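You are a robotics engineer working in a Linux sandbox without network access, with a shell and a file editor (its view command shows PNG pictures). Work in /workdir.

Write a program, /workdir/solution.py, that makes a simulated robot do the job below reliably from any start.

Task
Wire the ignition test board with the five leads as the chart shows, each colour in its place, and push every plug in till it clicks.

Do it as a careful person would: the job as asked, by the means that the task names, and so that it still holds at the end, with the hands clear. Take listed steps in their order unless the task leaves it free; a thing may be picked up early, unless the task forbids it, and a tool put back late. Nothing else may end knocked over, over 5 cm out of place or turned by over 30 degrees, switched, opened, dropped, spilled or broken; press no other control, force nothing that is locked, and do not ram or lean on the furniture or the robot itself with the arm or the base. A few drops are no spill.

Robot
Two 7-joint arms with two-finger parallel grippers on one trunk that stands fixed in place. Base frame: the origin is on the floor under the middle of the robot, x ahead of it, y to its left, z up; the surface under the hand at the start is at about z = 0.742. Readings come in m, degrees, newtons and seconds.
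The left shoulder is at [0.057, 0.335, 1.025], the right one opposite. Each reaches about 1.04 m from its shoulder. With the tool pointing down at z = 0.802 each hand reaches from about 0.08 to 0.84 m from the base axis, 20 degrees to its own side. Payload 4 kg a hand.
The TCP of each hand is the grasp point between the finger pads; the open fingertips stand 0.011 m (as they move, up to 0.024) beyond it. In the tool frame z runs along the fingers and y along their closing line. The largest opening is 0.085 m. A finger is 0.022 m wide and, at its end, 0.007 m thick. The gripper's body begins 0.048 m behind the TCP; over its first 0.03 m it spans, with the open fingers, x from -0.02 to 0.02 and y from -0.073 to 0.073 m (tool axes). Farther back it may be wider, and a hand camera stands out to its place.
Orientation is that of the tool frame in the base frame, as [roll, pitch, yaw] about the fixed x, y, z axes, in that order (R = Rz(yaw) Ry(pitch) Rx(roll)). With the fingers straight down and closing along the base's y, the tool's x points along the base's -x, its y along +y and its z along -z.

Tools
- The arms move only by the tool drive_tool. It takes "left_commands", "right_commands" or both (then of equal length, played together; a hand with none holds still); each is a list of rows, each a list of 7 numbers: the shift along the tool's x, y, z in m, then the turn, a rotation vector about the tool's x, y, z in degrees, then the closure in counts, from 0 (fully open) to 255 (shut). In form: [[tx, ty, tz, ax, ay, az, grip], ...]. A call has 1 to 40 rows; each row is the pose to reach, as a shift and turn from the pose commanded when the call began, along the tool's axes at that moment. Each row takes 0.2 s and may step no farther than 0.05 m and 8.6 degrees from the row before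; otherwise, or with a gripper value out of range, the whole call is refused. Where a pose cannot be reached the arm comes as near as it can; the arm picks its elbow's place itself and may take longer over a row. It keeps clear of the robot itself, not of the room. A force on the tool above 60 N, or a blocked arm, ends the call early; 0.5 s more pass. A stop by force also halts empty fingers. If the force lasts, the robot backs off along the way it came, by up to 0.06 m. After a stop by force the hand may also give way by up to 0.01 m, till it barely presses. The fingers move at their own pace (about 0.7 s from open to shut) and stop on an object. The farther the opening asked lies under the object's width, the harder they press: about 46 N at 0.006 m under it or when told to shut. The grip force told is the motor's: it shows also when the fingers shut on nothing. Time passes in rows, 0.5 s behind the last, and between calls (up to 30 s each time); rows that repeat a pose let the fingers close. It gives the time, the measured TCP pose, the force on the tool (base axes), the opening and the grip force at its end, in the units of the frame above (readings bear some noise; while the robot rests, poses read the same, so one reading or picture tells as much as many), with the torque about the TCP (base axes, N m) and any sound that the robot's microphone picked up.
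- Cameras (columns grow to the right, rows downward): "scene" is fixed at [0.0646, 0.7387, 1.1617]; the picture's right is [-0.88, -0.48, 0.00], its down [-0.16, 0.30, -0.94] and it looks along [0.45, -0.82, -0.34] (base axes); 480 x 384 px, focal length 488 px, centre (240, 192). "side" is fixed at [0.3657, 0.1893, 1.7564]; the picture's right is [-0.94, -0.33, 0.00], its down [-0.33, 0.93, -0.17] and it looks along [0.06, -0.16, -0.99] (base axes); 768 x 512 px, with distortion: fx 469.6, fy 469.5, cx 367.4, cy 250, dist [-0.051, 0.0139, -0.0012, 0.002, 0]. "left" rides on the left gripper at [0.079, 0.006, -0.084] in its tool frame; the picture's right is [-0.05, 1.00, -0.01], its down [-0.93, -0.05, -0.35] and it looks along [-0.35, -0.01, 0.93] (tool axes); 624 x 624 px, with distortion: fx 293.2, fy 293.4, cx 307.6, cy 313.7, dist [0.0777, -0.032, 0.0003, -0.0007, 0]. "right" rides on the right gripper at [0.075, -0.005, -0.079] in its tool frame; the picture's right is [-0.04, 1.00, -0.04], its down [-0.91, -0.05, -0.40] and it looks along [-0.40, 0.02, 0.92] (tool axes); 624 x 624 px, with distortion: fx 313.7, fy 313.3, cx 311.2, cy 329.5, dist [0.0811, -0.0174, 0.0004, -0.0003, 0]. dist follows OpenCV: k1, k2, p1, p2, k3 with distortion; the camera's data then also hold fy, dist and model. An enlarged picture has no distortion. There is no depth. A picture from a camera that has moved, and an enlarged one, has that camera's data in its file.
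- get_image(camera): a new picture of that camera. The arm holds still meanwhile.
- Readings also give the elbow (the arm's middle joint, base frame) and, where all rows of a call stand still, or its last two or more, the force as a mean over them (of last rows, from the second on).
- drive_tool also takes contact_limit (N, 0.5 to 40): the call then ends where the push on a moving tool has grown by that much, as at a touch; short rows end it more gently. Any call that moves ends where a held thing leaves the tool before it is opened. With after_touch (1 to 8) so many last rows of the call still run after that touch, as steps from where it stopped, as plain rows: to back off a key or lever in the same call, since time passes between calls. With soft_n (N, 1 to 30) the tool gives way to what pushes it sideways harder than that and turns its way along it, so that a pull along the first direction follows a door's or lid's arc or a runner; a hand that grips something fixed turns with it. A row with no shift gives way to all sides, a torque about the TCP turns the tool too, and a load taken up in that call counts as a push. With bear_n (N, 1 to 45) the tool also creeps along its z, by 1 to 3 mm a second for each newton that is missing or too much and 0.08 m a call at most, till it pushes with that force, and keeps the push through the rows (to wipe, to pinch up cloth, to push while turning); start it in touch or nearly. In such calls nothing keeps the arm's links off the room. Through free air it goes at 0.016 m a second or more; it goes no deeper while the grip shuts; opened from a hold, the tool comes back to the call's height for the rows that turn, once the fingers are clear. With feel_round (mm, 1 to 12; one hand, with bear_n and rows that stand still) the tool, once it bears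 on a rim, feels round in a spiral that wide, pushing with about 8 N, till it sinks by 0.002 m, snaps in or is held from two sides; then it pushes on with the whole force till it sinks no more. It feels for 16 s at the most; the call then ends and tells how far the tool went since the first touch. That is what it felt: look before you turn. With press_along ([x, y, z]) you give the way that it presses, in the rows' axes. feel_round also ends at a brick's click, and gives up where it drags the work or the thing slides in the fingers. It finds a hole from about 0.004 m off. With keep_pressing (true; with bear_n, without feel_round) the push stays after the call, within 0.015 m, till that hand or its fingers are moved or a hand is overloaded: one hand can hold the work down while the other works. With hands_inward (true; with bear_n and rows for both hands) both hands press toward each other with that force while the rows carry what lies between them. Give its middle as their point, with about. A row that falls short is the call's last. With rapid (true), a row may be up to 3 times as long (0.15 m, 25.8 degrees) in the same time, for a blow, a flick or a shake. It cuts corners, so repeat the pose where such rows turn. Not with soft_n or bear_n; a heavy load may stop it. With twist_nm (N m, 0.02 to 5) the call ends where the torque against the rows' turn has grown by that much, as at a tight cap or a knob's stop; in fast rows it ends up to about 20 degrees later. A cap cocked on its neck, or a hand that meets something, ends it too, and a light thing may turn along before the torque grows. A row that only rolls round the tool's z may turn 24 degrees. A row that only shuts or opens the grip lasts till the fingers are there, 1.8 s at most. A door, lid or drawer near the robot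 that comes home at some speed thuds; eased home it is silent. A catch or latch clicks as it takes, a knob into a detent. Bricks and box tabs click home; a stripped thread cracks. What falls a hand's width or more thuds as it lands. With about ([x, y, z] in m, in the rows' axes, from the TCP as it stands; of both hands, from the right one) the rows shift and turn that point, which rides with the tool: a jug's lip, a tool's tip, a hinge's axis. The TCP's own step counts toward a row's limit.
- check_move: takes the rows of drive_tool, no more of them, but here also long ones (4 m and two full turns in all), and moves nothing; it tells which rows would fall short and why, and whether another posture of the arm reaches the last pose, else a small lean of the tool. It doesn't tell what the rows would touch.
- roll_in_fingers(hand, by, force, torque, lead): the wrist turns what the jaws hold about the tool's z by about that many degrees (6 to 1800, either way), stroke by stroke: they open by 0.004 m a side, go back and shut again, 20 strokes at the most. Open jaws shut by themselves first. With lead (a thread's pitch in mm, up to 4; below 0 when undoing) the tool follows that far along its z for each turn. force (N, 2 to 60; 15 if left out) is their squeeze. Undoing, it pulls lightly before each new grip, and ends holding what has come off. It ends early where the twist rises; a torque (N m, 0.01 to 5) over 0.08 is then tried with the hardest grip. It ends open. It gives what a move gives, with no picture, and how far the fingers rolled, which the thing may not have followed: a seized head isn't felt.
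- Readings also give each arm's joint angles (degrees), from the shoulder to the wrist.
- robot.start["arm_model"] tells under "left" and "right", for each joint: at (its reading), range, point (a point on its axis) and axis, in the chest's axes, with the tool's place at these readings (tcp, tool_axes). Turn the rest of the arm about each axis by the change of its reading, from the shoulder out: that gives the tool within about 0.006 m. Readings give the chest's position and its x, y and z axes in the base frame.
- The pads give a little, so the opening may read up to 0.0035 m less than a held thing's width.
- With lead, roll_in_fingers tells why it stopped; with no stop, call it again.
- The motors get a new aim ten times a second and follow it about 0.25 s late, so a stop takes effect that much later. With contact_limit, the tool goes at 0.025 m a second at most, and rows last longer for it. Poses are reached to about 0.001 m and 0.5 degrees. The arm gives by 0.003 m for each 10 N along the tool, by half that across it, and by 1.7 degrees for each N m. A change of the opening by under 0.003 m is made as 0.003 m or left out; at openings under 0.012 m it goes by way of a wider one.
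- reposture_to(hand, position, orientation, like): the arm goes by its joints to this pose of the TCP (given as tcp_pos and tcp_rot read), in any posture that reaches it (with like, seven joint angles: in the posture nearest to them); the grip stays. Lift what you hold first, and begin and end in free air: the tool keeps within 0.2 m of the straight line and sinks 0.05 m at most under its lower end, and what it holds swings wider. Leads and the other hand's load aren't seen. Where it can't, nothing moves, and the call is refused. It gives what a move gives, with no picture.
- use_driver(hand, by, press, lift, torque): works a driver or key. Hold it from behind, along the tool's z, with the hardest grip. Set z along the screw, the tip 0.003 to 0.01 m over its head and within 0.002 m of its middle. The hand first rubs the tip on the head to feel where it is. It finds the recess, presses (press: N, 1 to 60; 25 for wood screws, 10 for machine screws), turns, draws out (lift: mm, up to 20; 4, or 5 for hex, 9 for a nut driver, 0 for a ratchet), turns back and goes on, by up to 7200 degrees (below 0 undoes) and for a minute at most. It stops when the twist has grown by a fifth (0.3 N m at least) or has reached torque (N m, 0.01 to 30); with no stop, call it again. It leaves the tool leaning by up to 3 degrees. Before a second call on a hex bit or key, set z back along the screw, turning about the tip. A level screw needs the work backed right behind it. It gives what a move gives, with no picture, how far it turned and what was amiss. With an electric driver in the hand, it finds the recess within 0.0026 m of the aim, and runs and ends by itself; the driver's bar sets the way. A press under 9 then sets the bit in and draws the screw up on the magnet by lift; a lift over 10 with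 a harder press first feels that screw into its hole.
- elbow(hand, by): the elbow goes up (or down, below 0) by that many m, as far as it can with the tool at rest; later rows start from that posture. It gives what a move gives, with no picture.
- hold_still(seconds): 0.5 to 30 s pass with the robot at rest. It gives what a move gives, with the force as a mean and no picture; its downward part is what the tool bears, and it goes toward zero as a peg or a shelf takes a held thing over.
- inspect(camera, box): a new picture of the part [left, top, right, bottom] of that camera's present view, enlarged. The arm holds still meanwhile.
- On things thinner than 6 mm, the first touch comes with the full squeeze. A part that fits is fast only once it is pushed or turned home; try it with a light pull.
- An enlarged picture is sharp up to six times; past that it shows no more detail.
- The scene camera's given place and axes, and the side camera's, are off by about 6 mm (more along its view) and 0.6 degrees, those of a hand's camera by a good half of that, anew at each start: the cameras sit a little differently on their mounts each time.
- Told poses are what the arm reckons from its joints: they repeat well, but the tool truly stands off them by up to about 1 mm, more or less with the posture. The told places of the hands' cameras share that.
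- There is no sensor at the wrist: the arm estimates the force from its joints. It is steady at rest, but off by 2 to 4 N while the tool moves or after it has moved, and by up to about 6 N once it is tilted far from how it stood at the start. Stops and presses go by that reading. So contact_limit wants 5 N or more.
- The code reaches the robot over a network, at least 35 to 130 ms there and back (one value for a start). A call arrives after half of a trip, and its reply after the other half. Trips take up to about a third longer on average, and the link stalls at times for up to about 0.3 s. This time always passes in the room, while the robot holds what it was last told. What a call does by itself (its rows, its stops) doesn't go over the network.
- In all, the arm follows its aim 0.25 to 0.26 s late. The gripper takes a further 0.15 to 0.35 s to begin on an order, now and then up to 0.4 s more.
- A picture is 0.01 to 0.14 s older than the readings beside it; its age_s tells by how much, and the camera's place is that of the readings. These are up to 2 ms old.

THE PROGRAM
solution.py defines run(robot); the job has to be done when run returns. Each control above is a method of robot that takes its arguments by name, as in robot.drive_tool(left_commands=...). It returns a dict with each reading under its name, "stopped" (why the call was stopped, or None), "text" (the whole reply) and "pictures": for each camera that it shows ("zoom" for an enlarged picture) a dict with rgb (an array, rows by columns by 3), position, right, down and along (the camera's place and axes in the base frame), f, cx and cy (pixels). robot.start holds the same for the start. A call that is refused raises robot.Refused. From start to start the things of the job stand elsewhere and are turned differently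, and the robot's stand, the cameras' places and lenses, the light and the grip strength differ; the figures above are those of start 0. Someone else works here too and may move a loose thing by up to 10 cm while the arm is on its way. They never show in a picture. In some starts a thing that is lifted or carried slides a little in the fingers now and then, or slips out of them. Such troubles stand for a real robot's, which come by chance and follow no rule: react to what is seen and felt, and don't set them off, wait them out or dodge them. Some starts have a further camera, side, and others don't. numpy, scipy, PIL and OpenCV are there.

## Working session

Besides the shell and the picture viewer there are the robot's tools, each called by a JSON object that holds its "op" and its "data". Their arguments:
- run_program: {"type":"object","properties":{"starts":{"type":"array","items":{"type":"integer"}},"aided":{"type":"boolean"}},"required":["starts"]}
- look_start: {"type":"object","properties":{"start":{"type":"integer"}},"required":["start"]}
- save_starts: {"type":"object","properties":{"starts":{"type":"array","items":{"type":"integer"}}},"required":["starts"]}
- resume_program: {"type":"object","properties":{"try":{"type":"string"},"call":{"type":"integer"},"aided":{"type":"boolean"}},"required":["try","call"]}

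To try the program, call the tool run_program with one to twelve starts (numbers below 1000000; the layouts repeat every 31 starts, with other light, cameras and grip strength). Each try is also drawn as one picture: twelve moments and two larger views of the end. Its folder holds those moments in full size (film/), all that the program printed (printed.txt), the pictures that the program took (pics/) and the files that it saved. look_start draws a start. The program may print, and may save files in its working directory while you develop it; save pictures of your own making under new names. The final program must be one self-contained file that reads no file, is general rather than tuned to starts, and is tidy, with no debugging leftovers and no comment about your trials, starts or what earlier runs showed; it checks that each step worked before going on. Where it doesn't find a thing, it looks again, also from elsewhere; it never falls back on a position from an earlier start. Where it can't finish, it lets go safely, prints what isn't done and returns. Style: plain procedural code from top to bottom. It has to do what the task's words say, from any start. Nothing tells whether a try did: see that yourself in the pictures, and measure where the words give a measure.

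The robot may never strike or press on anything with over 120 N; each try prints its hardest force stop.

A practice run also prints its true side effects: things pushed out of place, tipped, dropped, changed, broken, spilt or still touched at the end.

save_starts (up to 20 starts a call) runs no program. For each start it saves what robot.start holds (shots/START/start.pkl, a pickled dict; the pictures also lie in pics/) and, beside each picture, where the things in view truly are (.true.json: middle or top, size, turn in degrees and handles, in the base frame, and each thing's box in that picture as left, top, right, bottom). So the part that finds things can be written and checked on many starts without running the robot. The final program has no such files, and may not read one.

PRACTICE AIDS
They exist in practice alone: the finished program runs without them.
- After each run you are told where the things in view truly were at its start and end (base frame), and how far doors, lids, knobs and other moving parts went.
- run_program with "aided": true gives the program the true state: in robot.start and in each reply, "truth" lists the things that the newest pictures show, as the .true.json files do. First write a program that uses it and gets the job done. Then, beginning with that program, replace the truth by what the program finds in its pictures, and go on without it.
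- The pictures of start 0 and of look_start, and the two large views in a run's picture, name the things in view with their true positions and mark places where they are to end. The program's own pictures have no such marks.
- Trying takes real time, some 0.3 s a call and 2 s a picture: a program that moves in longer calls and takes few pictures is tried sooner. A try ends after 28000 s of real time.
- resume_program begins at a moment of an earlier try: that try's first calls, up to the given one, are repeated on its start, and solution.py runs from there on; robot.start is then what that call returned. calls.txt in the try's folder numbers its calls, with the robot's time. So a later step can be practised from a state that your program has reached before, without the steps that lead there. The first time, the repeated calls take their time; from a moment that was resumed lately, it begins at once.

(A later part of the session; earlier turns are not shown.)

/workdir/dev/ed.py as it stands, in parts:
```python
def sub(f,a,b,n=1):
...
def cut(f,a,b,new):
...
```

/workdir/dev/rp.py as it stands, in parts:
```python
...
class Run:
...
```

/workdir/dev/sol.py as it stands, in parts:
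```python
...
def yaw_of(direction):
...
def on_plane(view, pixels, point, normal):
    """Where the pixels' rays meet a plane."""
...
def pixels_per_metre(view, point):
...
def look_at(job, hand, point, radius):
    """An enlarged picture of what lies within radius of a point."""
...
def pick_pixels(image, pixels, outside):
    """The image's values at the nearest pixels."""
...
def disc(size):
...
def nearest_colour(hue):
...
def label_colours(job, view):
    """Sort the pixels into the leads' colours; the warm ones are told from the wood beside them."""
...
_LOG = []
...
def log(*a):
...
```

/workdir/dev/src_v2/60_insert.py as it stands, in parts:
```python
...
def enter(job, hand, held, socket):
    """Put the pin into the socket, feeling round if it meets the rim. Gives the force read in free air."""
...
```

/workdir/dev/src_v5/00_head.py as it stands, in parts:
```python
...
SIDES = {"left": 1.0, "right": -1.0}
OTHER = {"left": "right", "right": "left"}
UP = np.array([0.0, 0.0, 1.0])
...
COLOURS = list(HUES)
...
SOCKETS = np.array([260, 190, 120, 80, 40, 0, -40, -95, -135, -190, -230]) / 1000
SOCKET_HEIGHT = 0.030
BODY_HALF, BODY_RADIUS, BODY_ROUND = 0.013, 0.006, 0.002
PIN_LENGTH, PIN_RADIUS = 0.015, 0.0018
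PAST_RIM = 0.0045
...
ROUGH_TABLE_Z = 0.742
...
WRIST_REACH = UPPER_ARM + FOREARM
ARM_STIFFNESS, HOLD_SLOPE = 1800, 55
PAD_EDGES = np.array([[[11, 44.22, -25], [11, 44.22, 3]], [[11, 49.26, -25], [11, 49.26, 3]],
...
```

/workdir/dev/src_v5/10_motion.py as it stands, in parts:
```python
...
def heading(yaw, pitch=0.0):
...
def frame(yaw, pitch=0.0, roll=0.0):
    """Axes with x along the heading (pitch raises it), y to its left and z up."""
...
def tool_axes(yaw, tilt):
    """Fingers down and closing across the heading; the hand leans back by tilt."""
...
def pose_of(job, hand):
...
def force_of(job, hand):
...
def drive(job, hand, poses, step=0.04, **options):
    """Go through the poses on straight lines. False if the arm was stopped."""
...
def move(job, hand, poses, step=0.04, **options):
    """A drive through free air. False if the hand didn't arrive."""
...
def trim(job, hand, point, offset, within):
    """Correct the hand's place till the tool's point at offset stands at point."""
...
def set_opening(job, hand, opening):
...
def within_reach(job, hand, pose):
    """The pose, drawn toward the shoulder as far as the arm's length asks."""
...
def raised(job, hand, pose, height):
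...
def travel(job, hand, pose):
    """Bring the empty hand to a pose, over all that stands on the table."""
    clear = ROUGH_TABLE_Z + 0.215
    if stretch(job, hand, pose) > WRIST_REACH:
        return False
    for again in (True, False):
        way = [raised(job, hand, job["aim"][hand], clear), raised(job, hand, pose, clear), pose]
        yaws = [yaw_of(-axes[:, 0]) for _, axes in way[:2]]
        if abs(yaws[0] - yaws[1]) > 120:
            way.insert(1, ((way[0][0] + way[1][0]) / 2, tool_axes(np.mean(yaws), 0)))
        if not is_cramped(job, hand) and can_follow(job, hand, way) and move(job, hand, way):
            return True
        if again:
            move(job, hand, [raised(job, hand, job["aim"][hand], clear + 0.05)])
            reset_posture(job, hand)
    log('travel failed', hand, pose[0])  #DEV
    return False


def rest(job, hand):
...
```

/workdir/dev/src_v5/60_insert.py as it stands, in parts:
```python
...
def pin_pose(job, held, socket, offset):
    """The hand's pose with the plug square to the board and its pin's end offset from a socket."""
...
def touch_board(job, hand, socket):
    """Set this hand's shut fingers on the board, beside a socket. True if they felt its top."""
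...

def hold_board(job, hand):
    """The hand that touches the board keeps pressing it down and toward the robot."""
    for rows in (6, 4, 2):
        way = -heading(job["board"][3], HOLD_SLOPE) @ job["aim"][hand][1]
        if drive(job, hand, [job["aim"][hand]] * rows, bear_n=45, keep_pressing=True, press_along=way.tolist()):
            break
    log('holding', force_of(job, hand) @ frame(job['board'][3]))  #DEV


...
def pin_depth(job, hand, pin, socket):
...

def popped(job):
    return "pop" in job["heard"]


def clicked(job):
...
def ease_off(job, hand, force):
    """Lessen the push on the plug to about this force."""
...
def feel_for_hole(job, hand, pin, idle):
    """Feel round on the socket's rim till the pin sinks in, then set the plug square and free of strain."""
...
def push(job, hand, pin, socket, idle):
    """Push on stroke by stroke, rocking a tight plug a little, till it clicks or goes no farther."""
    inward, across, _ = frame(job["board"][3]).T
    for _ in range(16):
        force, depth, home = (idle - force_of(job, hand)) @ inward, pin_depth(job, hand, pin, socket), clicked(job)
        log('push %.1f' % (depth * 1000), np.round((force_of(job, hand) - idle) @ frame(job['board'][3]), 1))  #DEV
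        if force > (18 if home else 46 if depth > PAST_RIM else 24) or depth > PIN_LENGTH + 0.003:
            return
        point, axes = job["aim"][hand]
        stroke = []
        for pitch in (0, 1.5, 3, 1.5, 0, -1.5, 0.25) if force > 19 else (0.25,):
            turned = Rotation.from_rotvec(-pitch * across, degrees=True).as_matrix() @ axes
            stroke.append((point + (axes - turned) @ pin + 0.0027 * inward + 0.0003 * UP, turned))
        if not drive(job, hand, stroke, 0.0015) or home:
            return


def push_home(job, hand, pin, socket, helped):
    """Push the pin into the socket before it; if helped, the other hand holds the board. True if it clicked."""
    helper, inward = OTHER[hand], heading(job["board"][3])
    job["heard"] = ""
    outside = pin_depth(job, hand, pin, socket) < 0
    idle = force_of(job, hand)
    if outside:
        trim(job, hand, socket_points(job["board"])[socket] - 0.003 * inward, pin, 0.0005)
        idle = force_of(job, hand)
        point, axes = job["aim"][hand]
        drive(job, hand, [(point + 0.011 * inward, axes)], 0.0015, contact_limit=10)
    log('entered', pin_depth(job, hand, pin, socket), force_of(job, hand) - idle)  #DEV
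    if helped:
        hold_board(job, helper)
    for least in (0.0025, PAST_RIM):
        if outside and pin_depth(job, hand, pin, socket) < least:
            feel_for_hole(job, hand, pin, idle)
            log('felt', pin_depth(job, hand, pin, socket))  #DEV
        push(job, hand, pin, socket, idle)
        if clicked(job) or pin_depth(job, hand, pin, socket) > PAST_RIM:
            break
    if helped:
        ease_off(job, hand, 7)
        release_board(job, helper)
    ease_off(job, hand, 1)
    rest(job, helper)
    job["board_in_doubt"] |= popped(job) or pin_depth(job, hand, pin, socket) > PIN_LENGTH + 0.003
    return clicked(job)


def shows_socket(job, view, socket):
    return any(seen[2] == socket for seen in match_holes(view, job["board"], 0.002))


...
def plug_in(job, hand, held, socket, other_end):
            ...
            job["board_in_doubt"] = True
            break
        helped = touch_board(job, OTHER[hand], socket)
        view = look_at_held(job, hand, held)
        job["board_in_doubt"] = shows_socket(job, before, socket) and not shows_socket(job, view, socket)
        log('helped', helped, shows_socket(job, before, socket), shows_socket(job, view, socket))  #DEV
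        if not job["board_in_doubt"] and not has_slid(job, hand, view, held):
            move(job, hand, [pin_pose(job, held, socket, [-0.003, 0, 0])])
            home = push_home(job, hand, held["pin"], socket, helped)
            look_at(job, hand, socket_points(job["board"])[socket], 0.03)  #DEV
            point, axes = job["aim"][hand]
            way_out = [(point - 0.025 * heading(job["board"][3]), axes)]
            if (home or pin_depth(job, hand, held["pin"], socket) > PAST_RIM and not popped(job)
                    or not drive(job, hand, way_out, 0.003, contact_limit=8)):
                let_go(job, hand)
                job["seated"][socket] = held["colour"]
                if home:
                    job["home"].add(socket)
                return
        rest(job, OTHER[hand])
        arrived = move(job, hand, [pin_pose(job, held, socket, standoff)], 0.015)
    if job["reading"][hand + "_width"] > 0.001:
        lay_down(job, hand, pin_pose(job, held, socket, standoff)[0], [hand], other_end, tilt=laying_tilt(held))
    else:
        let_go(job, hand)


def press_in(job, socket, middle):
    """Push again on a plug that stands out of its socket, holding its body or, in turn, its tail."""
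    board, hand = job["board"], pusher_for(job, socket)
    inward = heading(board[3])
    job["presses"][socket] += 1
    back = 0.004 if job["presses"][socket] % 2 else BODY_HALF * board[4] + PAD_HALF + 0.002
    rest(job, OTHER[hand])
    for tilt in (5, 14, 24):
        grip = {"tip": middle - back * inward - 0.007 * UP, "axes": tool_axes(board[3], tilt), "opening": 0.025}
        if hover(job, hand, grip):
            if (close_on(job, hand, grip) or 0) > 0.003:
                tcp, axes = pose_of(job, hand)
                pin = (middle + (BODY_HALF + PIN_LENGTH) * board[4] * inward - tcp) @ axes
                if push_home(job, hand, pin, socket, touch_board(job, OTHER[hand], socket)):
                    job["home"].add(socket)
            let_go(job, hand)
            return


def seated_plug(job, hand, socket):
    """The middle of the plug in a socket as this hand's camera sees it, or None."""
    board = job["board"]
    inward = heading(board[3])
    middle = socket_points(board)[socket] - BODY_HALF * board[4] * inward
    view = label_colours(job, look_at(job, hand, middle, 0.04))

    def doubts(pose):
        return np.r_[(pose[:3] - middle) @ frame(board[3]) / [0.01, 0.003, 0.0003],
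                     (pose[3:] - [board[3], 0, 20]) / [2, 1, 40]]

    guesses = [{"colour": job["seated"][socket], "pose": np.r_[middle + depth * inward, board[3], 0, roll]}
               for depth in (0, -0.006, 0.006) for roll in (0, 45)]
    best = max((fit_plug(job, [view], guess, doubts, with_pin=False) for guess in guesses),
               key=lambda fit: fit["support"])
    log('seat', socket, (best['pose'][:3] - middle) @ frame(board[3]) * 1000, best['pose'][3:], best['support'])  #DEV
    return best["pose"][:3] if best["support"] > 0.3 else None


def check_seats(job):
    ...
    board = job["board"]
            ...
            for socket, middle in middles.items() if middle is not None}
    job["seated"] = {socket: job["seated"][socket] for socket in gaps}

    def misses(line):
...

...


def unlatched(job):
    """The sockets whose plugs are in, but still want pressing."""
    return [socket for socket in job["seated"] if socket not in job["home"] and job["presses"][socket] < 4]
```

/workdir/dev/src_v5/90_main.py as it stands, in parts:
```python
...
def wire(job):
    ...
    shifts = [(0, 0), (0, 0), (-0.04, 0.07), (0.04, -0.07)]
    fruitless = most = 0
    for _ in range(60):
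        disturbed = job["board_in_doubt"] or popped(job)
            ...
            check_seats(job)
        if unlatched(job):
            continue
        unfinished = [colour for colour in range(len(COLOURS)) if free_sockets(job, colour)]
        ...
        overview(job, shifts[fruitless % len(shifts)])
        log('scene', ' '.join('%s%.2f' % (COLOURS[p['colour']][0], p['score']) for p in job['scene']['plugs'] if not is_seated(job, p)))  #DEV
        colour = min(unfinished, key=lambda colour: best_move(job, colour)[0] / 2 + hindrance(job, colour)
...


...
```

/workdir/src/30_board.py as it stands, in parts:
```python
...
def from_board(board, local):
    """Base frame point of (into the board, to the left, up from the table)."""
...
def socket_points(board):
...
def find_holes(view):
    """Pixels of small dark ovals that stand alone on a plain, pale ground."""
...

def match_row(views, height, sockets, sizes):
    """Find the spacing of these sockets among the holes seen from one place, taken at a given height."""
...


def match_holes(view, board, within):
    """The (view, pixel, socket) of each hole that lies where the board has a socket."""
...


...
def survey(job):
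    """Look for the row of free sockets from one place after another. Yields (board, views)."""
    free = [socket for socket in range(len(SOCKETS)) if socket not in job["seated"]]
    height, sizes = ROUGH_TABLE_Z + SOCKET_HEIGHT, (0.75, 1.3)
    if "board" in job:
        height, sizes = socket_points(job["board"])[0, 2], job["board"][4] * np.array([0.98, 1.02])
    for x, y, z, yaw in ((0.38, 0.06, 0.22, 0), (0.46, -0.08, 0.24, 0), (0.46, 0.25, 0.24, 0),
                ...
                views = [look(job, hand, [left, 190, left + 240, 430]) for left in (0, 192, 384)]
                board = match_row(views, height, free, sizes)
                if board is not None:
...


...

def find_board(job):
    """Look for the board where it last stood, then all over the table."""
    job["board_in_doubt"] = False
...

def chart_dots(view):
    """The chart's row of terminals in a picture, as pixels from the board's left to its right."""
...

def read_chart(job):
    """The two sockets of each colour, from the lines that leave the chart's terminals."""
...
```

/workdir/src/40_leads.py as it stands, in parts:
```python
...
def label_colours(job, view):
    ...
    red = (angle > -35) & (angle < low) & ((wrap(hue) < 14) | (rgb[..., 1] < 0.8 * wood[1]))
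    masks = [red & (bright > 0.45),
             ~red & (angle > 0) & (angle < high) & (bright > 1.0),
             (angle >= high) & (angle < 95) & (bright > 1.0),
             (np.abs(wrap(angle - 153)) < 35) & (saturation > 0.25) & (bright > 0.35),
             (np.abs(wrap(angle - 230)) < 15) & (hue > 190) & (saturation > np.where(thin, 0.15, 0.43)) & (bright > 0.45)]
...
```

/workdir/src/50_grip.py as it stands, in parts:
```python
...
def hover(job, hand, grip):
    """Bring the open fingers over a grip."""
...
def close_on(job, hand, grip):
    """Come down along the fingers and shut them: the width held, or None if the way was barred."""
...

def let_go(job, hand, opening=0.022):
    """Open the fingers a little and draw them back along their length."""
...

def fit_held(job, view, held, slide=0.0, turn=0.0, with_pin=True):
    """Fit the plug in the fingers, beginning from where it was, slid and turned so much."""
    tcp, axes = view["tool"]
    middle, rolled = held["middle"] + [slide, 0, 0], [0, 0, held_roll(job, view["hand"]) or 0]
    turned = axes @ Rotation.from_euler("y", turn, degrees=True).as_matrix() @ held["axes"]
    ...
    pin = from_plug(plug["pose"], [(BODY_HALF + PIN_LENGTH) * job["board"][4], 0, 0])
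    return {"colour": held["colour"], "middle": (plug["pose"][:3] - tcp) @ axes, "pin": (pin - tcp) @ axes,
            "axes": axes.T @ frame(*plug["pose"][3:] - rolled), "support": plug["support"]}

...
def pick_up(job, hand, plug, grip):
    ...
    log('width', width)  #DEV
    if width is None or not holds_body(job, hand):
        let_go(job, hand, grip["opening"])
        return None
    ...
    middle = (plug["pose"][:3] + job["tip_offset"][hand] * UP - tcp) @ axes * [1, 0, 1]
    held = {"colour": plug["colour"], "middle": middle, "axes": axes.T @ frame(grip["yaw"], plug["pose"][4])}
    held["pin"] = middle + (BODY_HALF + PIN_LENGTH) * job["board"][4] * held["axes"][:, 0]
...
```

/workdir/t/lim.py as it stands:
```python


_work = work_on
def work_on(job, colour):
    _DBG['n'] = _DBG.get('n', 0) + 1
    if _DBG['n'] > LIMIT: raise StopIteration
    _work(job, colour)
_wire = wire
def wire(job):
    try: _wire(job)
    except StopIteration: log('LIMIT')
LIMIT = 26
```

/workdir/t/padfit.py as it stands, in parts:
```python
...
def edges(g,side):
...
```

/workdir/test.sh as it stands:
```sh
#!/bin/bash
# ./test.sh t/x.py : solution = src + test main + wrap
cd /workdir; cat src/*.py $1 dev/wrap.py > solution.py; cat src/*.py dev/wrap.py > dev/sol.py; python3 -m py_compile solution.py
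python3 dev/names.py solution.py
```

```bash
cd /workdir && python3 - <<'E'
import sys; sys.path.insert(0,'dev')
from ed import *
# chart
cut('30_board.py','def read_chart',None,'''def chart_ends(view):
    """The two sockets of each colour, from the lines that leave the chart's terminals, or None."""
    dots, size = chart_dots(view)
    if dots is None:
        return None
    along = (dots[0] - dots[-1]) / np.linalg.norm(dots[0] - dots[-1])
    below = np.array([along[1], -along[0]])
    patch = np.array([a * along + b * below for a in np.linspace(-1.6, 1.6, 25) for b in (1.8, 2.3, 2.8)])
    ends = {colour: [] for colour in COLOURS}
    for socket, dot in enumerate(dots):
        rgb = np.stack([pick_pixels(view["rgb"][..., k], dot + size * patch, 0) for k in range(3)], -1)
        paper = np.median(rgb[np.argsort(rgb.min(1))[-20:]], axis=0) + 1
        hue, saturation, value = cv2.cvtColor((rgb / paper).astype(np.float32)[None], cv2.COLOR_RGB2HSV)[0].T
        line = (saturation > 0.45) & (value > 0.35)
        if line.sum() >= 6:
            ends[COLOURS[np.bincount(nearest_colour(hue[line])).argmax()]].append(socket)
    return ends if all(len(sockets) == 2 for sockets in ends.values()) else None


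def read_chart(job):
    """Look for the chart all along the back of the board, first with the nearer hand."""
    board = job["board_at_chart"] = job["board"]
    for back, radius, nearer in ((0.02, 0.25, True), (0.05, 0.32, True), (0.0, 0.22, False)):
        for left in (0.05, 0.17, -0.06, 0.27, -0.15):
            pose = from_board(board, [-back, left, 0.31]), tool_axes(board[3], 40)
            hand = "left" if (pose[0][1] > 0) == (nearer or abs(pose[0][1]) > 0.15) else "right"
            rest(job, OTHER[hand])
            if travel(job, hand, within_reach(job, hand, pose)):
                ends = chart_ends(look_at(job, hand, from_board(board, [0.23, left, 0.16]), radius))
                if ends:
                    return ends
    return None
''')
sub('30_board.py','''def chart_dots''','''def board_stands(job):
    """Whether the cameras, from over the table, still see the free sockets where they were."""
    board, seen = job["board"], set()
    for hand, side in SIDES.items():
        view = look_at(job, hand, from_board(board, [0, 0.015 + 0.125 * side, SOCKET_HEIGHT]), 0.16)
        seen |= {socket for _, _, socket in match_holes(view, board, 0.007)}
    log('stands', sorted(int(k) for k in seen), len(SOCKETS) - len(job['seated']))  #DEV
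    return 2 * len(seen) >= len(SOCKETS) - len(job["seated"]) and seen.isdisjoint(job["seated"])


def chart_dots''')
sub('90_main.py','''        log('scene',''','''        if not disturbed and not board_stands(job):
            job["board_in_doubt"] = True
            continue
        log('scene',''')
# letting go
cut('50_grip.py','def let_go','def fit_held','''def let_go(job, hand, opening=0.022, then=0.055):
    """Open the fingers a little and draw them back along their length, opening on so that nothing stays wedged."""
    set_opening(job, hand, max(opening, job["reading"][hand + "_width"] + 0.004))
    point, axes = job["aim"][hand]
    if then > opening:
        drive(job, hand, [(point - 0.01 * axes[:, 2], axes)], 0.005)
        set_opening(job, hand, then)
    drive(job, hand, [within_reach(job, hand, (point - 0.06 * axes[:, 2], axes))], 0.015)


def body_width(job, roll):
    return 2 * BODY_RADIUS * job["board"][4] * np.abs(heading(roll)).sum()


def holds_body(job, hand):
    return body_width(job, 0) - 0.0016 < job["reading"][hand + "_width"] < body_width(job, 45) + 0.001


def held_roll(job, hand):
    """How far a plug's body is rolled between the fingers: 0 is held by two faces, 45 by two edges."""
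    return min((0, 15, 25, 45), key=lambda roll: abs(body_width(job, roll) - 0.0004 - job["reading"][hand + "_width"]))


''')
sub('50_grip.py','[0, 0, held_roll(job, view["hand"]) or 0]','[0, 0, held["twist"] * held_roll(job, view["hand"])]')
sub('50_grip.py','''    return {"colour": held["colour"], "middle": (plug["pose"][:3] - tcp) @ axes, "pin": (pin - tcp) @ axes,
            "axes": axes.T @ frame(*plug["pose"][3:] - rolled), "support": plug["support"]}''','''    return dict(held, middle=(plug["pose"][:3] - tcp) @ axes, pin=(pin - tcp) @ axes,
                axes=axes.T @ frame(*plug["pose"][3:] - rolled), support=plug["support"])''')
sub('50_grip.py','''    if width is None or not holds_body(job, hand):
        let_go''','''    roll = (plug["pose"][5] + 45) % 90 - 45
    if width is None or not holds_body(job, hand) or min(abs(width - body_width(job, r)) for r in (0, roll, 45)) > 0.0016:
        let_go''')
sub('50_grip.py','''    held = {"colour": plug["colour"], "middle": middle, "axes": axes.T @ frame(grip["yaw"], plug["pose"][4])}''','''    held = {"colour": plug["colour"], "middle": middle, "axes": axes.T @ frame(grip["yaw"], plug["pose"][4]),
            "twist": 1 if roll > 0 else -1}''')
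# pushing
cut('60_insert.py','def hold_board','def popped','''def hold_board(job, hand, force):
    """The hand that touches the board keeps pressing it down and toward the robot."""
    for rows in (6, 4, 2):
        way = -heading(job["board"][3], HOLD_SLOPE) @ job["aim"][hand][1]
        if drive(job, hand, [job["aim"][hand]] * rows, bear_n=force, keep_pressing=True, press_along=way.tolist()):
            break
    log('holding' if force > 20 else 'steadying', force_of(job, hand) @ frame(job['board'][3]))  #DEV


def leave_board(job, hand):
    """Lift the helping hand straight off the board and take it away."""
    point, axes = job["aim"][hand] = pose_of(job, hand)
    drive(job, hand, [(point + 0.03 * UP, axes), raised(job, hand, (point, axes), TRAVEL_HEIGHT)])
    job["aim"][hand] = pose_of(job, hand)
    rest(job, hand)


def pin_place(job, hand, pin, socket):
    """Where the pin's end is from a socket's mouth: (in, to the left, up)."""
    tcp, axes = pose_of(job, hand)
    return (tcp + axes @ pin - socket_points(job["board"])[socket]) @ frame(job["board"][3])


''')
sub('60_insert.py','pin_depth(job, hand, pin, socket), clicked(job)','pin_place(job, hand, pin, socket)[0], clicked(job)')
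cut('60_insert.py','def push_home','def shows_socket','''def enter(job, hand, pin, socket):
    """Set the pin into a socket's mouth. Gives the force read before, or None if the hand was knocked aside."""
    inward = heading(job["board"][3])
    trim(job, hand, socket_points(job["board"])[socket] - 0.003 * inward, pin, 0.0005)
    idle = force_of(job, hand)
    point, axes = job["aim"][hand]
    drive(job, hand, [(point + 0.011 * inward, axes)], 0.0015, contact_limit=10)
    place = pin_place(job, hand, pin, socket)
    log('entered', place[0], place[1:], force_of(job, hand) - idle)  #DEV
    return idle if place[0] > -0.005 and np.linalg.norm(place[1:]) < 0.005 else None


def push_home(job, hand, pin, socket, idle, helped):
    """Push a plug on till it clicks; if helped, the other hand holds the board against it."""
    job["heard"] = ""
    if helped:
        hold_board(job, OTHER[hand], 45)
    for least in (0.0025, PAST_RIM):
        if socket not in job["seated"] and pin_place(job, hand, pin, socket)[0] < least:
            feel_for_hole(job, hand, pin, idle)
            log('felt', pin_place(job, hand, pin, socket)[0])  #DEV
        push(job, hand, pin, socket, idle)
        if clicked(job) or pin_place(job, hand, pin, socket)[0] > PAST_RIM:
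            break
    if helped:
        ease_off(job, hand, 7)
        hold_board(job, OTHER[hand], 9)
    ease_off(job, hand, 1)
    if clicked(job):
        job["home"].add(socket)
    job["board_in_doubt"] |= not clicked(job) or pin_place(job, hand, pin, socket)[0] > PIN_LENGTH + 0.003


def insert(job, hand, pin, socket, helped):
    """Put the held plug into the socket before it. False if it stayed out, and is drawn back."""
    idle = enter(job, hand, pin, socket)
    if idle is not None:
        push_home(job, hand, pin, socket, idle, helped)
        if clicked(job) or pin_place(job, hand, pin, socket)[0] > PAST_RIM and not popped(job):
            return True
    job["board_in_doubt"] = True
    point, axes = job["aim"][hand]
    return not drive(job, hand, [(point - 0.025 * heading(job["board"][3]), axes)], 0.003, contact_limit=8)


''')
cut('60_insert.py','            home = push_home','        arrived = move(job, hand, [pin_pose(job, held, socket, standoff)]','''            if insert(job, hand, held["pin"], socket, helped):
                job["seated"][socket] = held["colour"]
                let_go(job, hand, then=0)
                leave_board(job, OTHER[hand])
                return
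        leave_board(job, OTHER[hand])
''')
cut('60_insert.py','    for tilt in (5, 14, 24):','def seated_plug','''    for tilt in (24, 33, 14):
        grip = {"tip": middle - back * inward - 0.007 * UP, "axes": tool_axes(board[3], tilt), "opening": 0.025}
        if hover(job, hand, grip):
            if (close_on(job, hand, grip) or 0) > 0.003:
                tcp, axes = pose_of(job, hand)
                pin = (middle + (BODY_HALF + PIN_LENGTH) * board[4] * inward - tcp) @ axes
                helped = touch_board(job, OTHER[hand], socket)
                push_home(job, hand, pin, socket, force_of(job, hand), helped)
            let_go(job, hand, then=0)
            leave_board(job, OTHER[hand])
            return


''')
sub('60_insert.py','job["presses"][socket] < 4','job["presses"][socket] < 6')
sub('10_motion.py','''    clear = ROUGH_TABLE_Z + 0.215
''','')
sub('10_motion.py','''raised(job, hand, job["aim"][hand], clear), raised(job, hand, pose, clear), pose]''','''raised(job, hand, job["aim"][hand], TRAVEL_HEIGHT), raised(job, hand, pose, TRAVEL_HEIGHT), pose]''')
sub('10_motion.py','clear + 0.05','TRAVEL_HEIGHT + 0.05')
sub('00_head.py','''ARM_STIFFNESS, HOLD''','''TRAVEL_HEIGHT = ROUGH_TABLE_Z + 0.215
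ARM_STIFFNESS, HOLD''')
E
./test.sh t/lim.py; grep -n pin_depth src/*; cat dev/story.py
```

```text
import sys,re
for d in sys.argv[1:]:
    print('==',d); out=''
    for l in open(d+'/log.txt'):
        m=re.match(r'\[(\d+)\] (\S+)(.*)',l)
        if not m: continue
        n,k,r=m.groups(); nums=[float(x) for x in re.findall(r'(?<![a-z\d])-?\d+\.?\d*(?:e-?\d+)?',r)]
        if k=='TAKE':
            if out: print(out)
            elif out: print(out.split()[0],out.split()[-2],end='; ')
            out='%s %s(%.0f,%.0f,%.0f y%.0f) %s%s'%(n,r.split()[0][0],nums[0]*1e3,nums[1]*1e3,nums[2]*1e3,nums[3],r.split()[-2],r.split()[-1][0])
        elif k=='setback': out+=r
        elif k=='heard': out+=' *' if 'snap' in r or 'click' in r else ' HEARD@%s%s'%(n,r)
        elif k=='layout': out+=' out(%.0f,%.0f c%.2f)'%(nums[0]*1e3,nums[1]*1e3,nums[2])
        elif k=='touched' and (nums[2]>5 or 'False' in r): out+=' TOUCH@'+n+r
        elif k=='lay': out+=' lay(%.0f,%.0f y%.0f)'%(nums[0]*1e3,nums[1]*1e3,nums[3])
        elif k=='cord' and 'width' in r: out+=' cord'+(' %.1f'%(nums[0]*1e3) if nums else ' None')
        elif k=='width' and not (nums and 0.0103<nums[0]<0.0135): out+=' width'+r
        elif k=='felt': out+=' felt%.1f'%(nums[0]*1e3)
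        elif k=='helped' and r.strip()!='True True True': out+=' helped'+r
        elif k=='board' and out: out+=' BOARD'
        elif k=='stop' and 'as much as was asked' not in r and 'as much' not in r and 'it sank' not in r: out+=' STOP@%s%s'%(n,r.partition('):')[2][:26])
        elif k=='holding' and nums[2]<20: out+=' WEAK@'+n
        elif k=='travel': out+=' TRAVELFAIL@'+n
        elif k=='slid' and nums[0]>0.0012: out+=' slid%.1f'%(nums[0]*1e3)
        elif k=='held' and (nums[-1]<0.6 or not 2<nums[3]<33): out+=' held(lean %.0f s%.2f)'%(nums[3],nums[-1])
        elif k=='seat' and not out.endswith('SEATS'): out+=' SEATS'
        elif k in('LIMIT','REFUSED','Traceback'): out+=' '+k
    print(out)
```

```bash
cd /workdir && python3 - <<'E'
import sys; sys.path.insert(0,'dev')
from ed import *
cut('30_board.py','def match_row','def match_holes','''def socket_spots(job, view, height):
    """Where a view may show sockets, if they lie at this height: holes, and the fronts of plugs."""
    spots = on_plane(view, find_holes(view), height * UP, UP)
    if job["seated"]:
        board = job["board"]
        body = disc(0.008 * pixels_per_metre(view, board[:3]))
        thick = cv2.morphologyEx((label_colours(job, view)["labels"] >= 0).astype(np.uint8), cv2.MORPH_OPEN, body)
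        middles = on_plane(view, cv2.connectedComponentsWithStats(thick)[3][1:], height * UP, UP)
        spots = np.vstack([spots, middles + BODY_HALF * heading(board[3])])
    return spots[:, :2]


def match_row(spots, height, sizes):
    """The board whose sockets' spacing fits the most of these spots, or None."""
    tree, best = cKDTree(spots), (0.55 * len(SOCKETS), None)
    for first, second in zip(SOCKETS, SOCKETS[len(SOCKETS) // 2:]):
        steps = (spots[:, None] - spots[None]) / (first - second)
        size = np.linalg.norm(steps, axis=2)
        for i, j in zip(*np.nonzero((size > sizes[0]) & (size < sizes[1]) & (steps[..., 1] > 0.5 * size))):
            middle = spots[j] - second * steps[i, j]
            miss = tree.query(middle + SOCKETS[:, None] * steps[i, j])[0]
            score = np.clip(1 - (miss / 0.007) ** 2, 0, 1).sum()
            if score > best[0]:
                best = score, np.r_[middle, height - SOCKET_HEIGHT * size[i, j], yaw_of(steps[i, j]) - 90, size[i, j]]
    log('row', len(spots), best)  #DEV
    return best[1]


''')
sub('30_board.py','''    """Look for the row of free sockets from one place after another. Yields (board, views)."""
    free = [socket for socket in range(len(SOCKETS)) if socket not in job["seated"]]
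''','''    """Look for the row of sockets from one place after another. Yields (board, views)."""
''')
sub('30_board.py','np.array([0.98, 1.02])','np.array([0.97, 1.03])')
sub('30_board.py','match_row(views, height, free, sizes)','match_row(np.vstack([socket_spots(job, view, height) for view in views]), height, sizes)')
sub('60_insert.py','''    job["seated"] = {socket: job["seated"][socket] for socket in gaps}
''','''    if len(middles) - len(gaps) > 2:
        job["board_in_doubt"] = True
        return
    job["seated"] = {socket: job["seated"][socket] for socket in gaps}
''')
sub('90_main.py','''    fruitless = most = 0
''','''    fruitless = most = lost = 0
''')
sub('90_main.py','''            find_board(job)
        if disturbed and''','''            lost = 0 if find_board(job) else lost + 1
        if lost > 2:
            return
        if disturbed and''')
sub('90_main.py','''        if unlatched(job):
            continue''','''        if unlatched(job) or job["board_in_doubt"]:
            continue''')
E
./test.sh t/lim.py; cat > v/sv.py <<'E'
import sys; sys.path.insert(0,'dev')
from rp import *
for d in sorted(glob.glob('runs/03[23]_*')):
    R=Run(d)
    for n in sorted(R.files):
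        if R.C[n-1][1].get('box')==[0,190,240,430]:
            job=R.job(n); views=[R.view(job,k) for k in (n,n+1,n+2)]
            h,sz=S.ROUGH_TABLE_Z+S.SOCKET_HEIGHT,(0.75,1.3)
            if 'board' in job: h,sz=S.socket_points(job['board'])[0,2],job['board'][4]*np.array([.97,1.03])
            b=S.match_row(np.vstack([S.socket_spots(job,v,h) for v in views]),h,sz)
            after=R.job(min(n+28,len(R.C))).get('board')
            print(d[9:],n,len(job['seated']),S._LOG[-1][:30],None if b is None or after is None else (b-after)*[1e3,1e3,1e3,1,1])
E
python3 v/sv.py
```

```text
start0 13 0 [0] row 15 (np.float64(10.9816 [ 0.1776 -0.4153 -0.5176  0.2174  0.0022]
start10 13 0 [0] row 14 (np.float64(10.9980 [-9.891   2.2137  7.9202  0.0031 -0.0321]
start10 508 6 [0] row 25 (np.float64(9.52401 [-2.1283 -1.8009  0.4256  0.9107 -0.0142]
start11 13 0 [0] row 14 (np.float64(10.9984 [ 0.3812  0.2176 -0.2507 -0.0201  0.0001]
start11 431 5 [0] row 29 (np.float64(10.5117 [-0.2219 -0.2943  0.1972  0.6723 -0.0066]
start13 13 0 [0] row 13 (np.float64(10.9989 [-2.5828  0.7871  1.8827 -0.0546 -0.0069]
start4 13 0 [0] row 15 (np.float64(10.9976 [ 7.2701 -1.1981 -5.1731  0.0471  0.0213]
start5 13 0 [0] row 14 (np.float64(10.9975 [13.3343  1.0783 -9.2172  0.03    0.0392]
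start5 552 7 [0] row 19 (np.float64(9.56641 [-1.0287 -1.4074 -0.26   -0.6395  0.0087]
start6 13 0 [0] row 15 (np.float64(10.9980 [-15.2056   4.6554   9.4327  -0.0475  -0.0334]
start9 13 0 [0] row 9 (6.050000000000001,  None
start9 20 0 [0] row 13 (np.float64(10.9994 [-10.7244   6.9101   9.7053  -0.1131  -0.0329]
start12 13 0 [0] row 14 (np.float64(10.9993 [-5.1487  1.4648  4.369   0.0986 -0.0152]
start14 13 0 [0] row 14 (np.float64(10.9887 [ 18.9396  -2.0625 -10.5824  -0.1893   0.0437]
start14 563 7 [0] row 23 (np.float64(6.63024 [ 2.2357 -1.558   0.236   0.5054 -0.0079]
start14 570 7 [0] row 26 (np.float64(7.52295 [-2.091  -1.8631  0.5773  0.7797 -0.0192]
start15 13 0 [0] row 15 (np.float64(10.9958 [-18.3104   4.0168  10.8547   0.0432  -0.0385]
start32 13 0 [0] row 14 (np.float64(10.9861 [12.2112 -0.3138 -8.0795  0.253   0.0355]
start32 370 4 [0] row 25 (np.float64(8.17215 [-0.3651  0.9933 -0.3231  1.0335  0.0108]
start33 13 0 [0] row 11 (np.float64(9.99983 [-2.6001  1.6437  2.0601 -0.0541 -0.0084]
start34 13 0 [0] row 8 (np.float64(6.999116 [ 7.94   -6.1383 -6.344  -0.1259  0.0242]
start36 13 0 [0] row 15 (np.float64(10.9987 [11.8187  0.8469 -8.385  -0.0146  0.0352]
start36 279 2 [0] row 24 (np.float64(9.62118 [-0.0816  0.2469 -0.0344 -0.0081  0.0011]
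start37 13 0 [0] row 14 (np.float64(10.9879 [-19.2266   6.0108  11.9983  -0.2988  -0.0457]
start38 13 0 [0] row 14 (np.float64(10.9992 [-14.3093   1.9072  11.4742  -0.0233  -0.0421]
start39 13 0 [0] row 13 (np.float64(9.99863 [ 9.8187 -4.8027 -8.0302  0.1445  0.033 ]
start40 13 0 [0] row 11 (np.float64(7.99985 [-10.2687   9.8478   8.8815   0.052   -0.0295]
start44 13 0 [0] row 14 (np.float64(10.9995 [-2.8527  0.75    1.5914 -0.1578 -0.0064]
```

```bash
cd /workdir && python3 v/lab2.py 033_start38:775 033_start38:254 033_start36:772 $(python3 - <<'E'
import re
for d,k in (('033_start40',8),('032_start11',9)):
    L=[l for l in open('/workdir/runs/%s/log.txt'%d) if '] close' in l]
    print('%s:%s'%(d,re.match(r'\[(\d+)',L[k])[1]))
E
)
```

```text
(no output)
```

View /workdir/v/a.png

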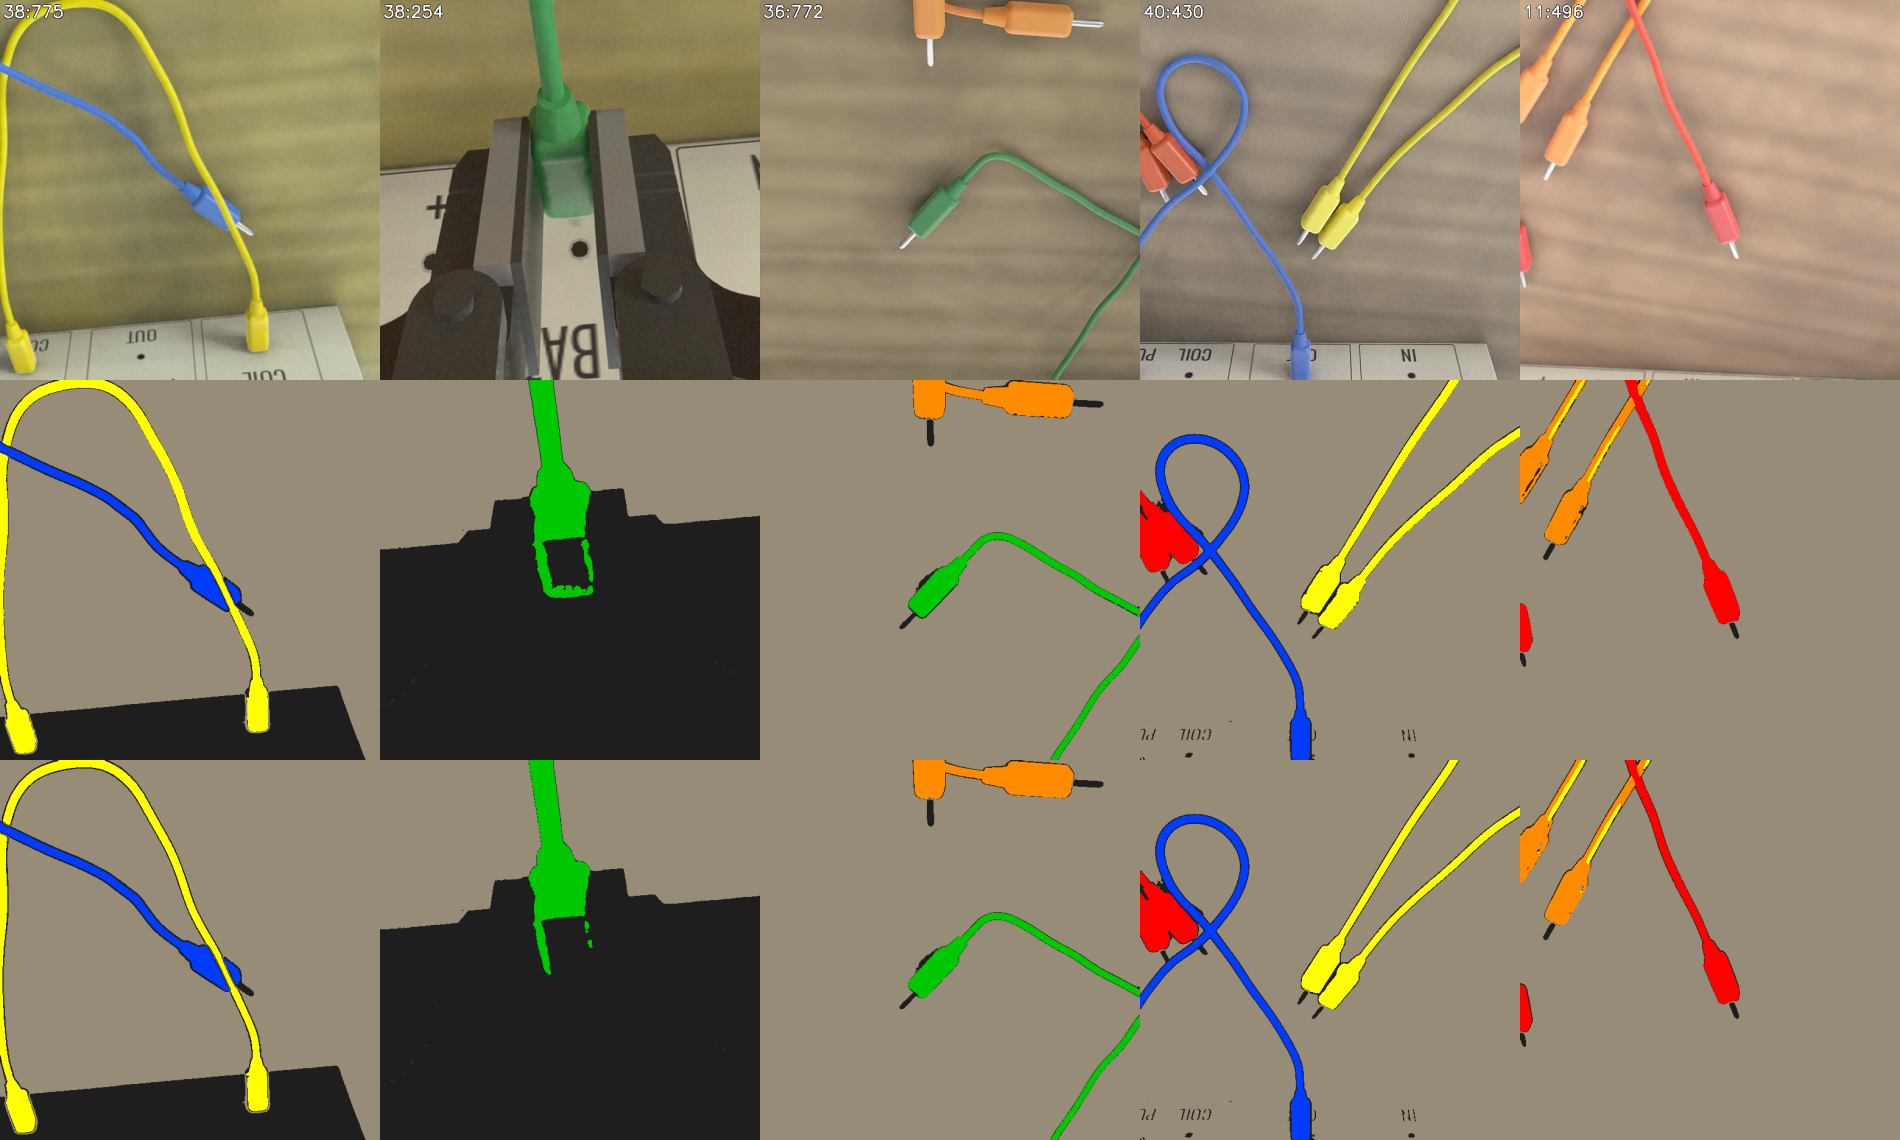

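```bash
cd /workdir && python3 - <<'E'
import sys; sys.path.insert(0,'dev')
from ed import *
sub('40_leads.py','''    masks = [red & (bright > 0.45),
             ~red & (angle > 0) & (angle < high) & (bright > 1.0),
             (angle >= high) & (angle < 95) & (bright > 1.0),
''','''    yellow = (angle >= high) & (angle < 95) & (hue > 36)
    masks = [red & (bright > 0.45),
             ~red & ~yellow & (angle > 0) & (angle < high + 10) & (bright > 1.0),
             yellow & (bright > 1.0),
''')
E
./test.sh t/lim.py
```

```text
(no output)
```

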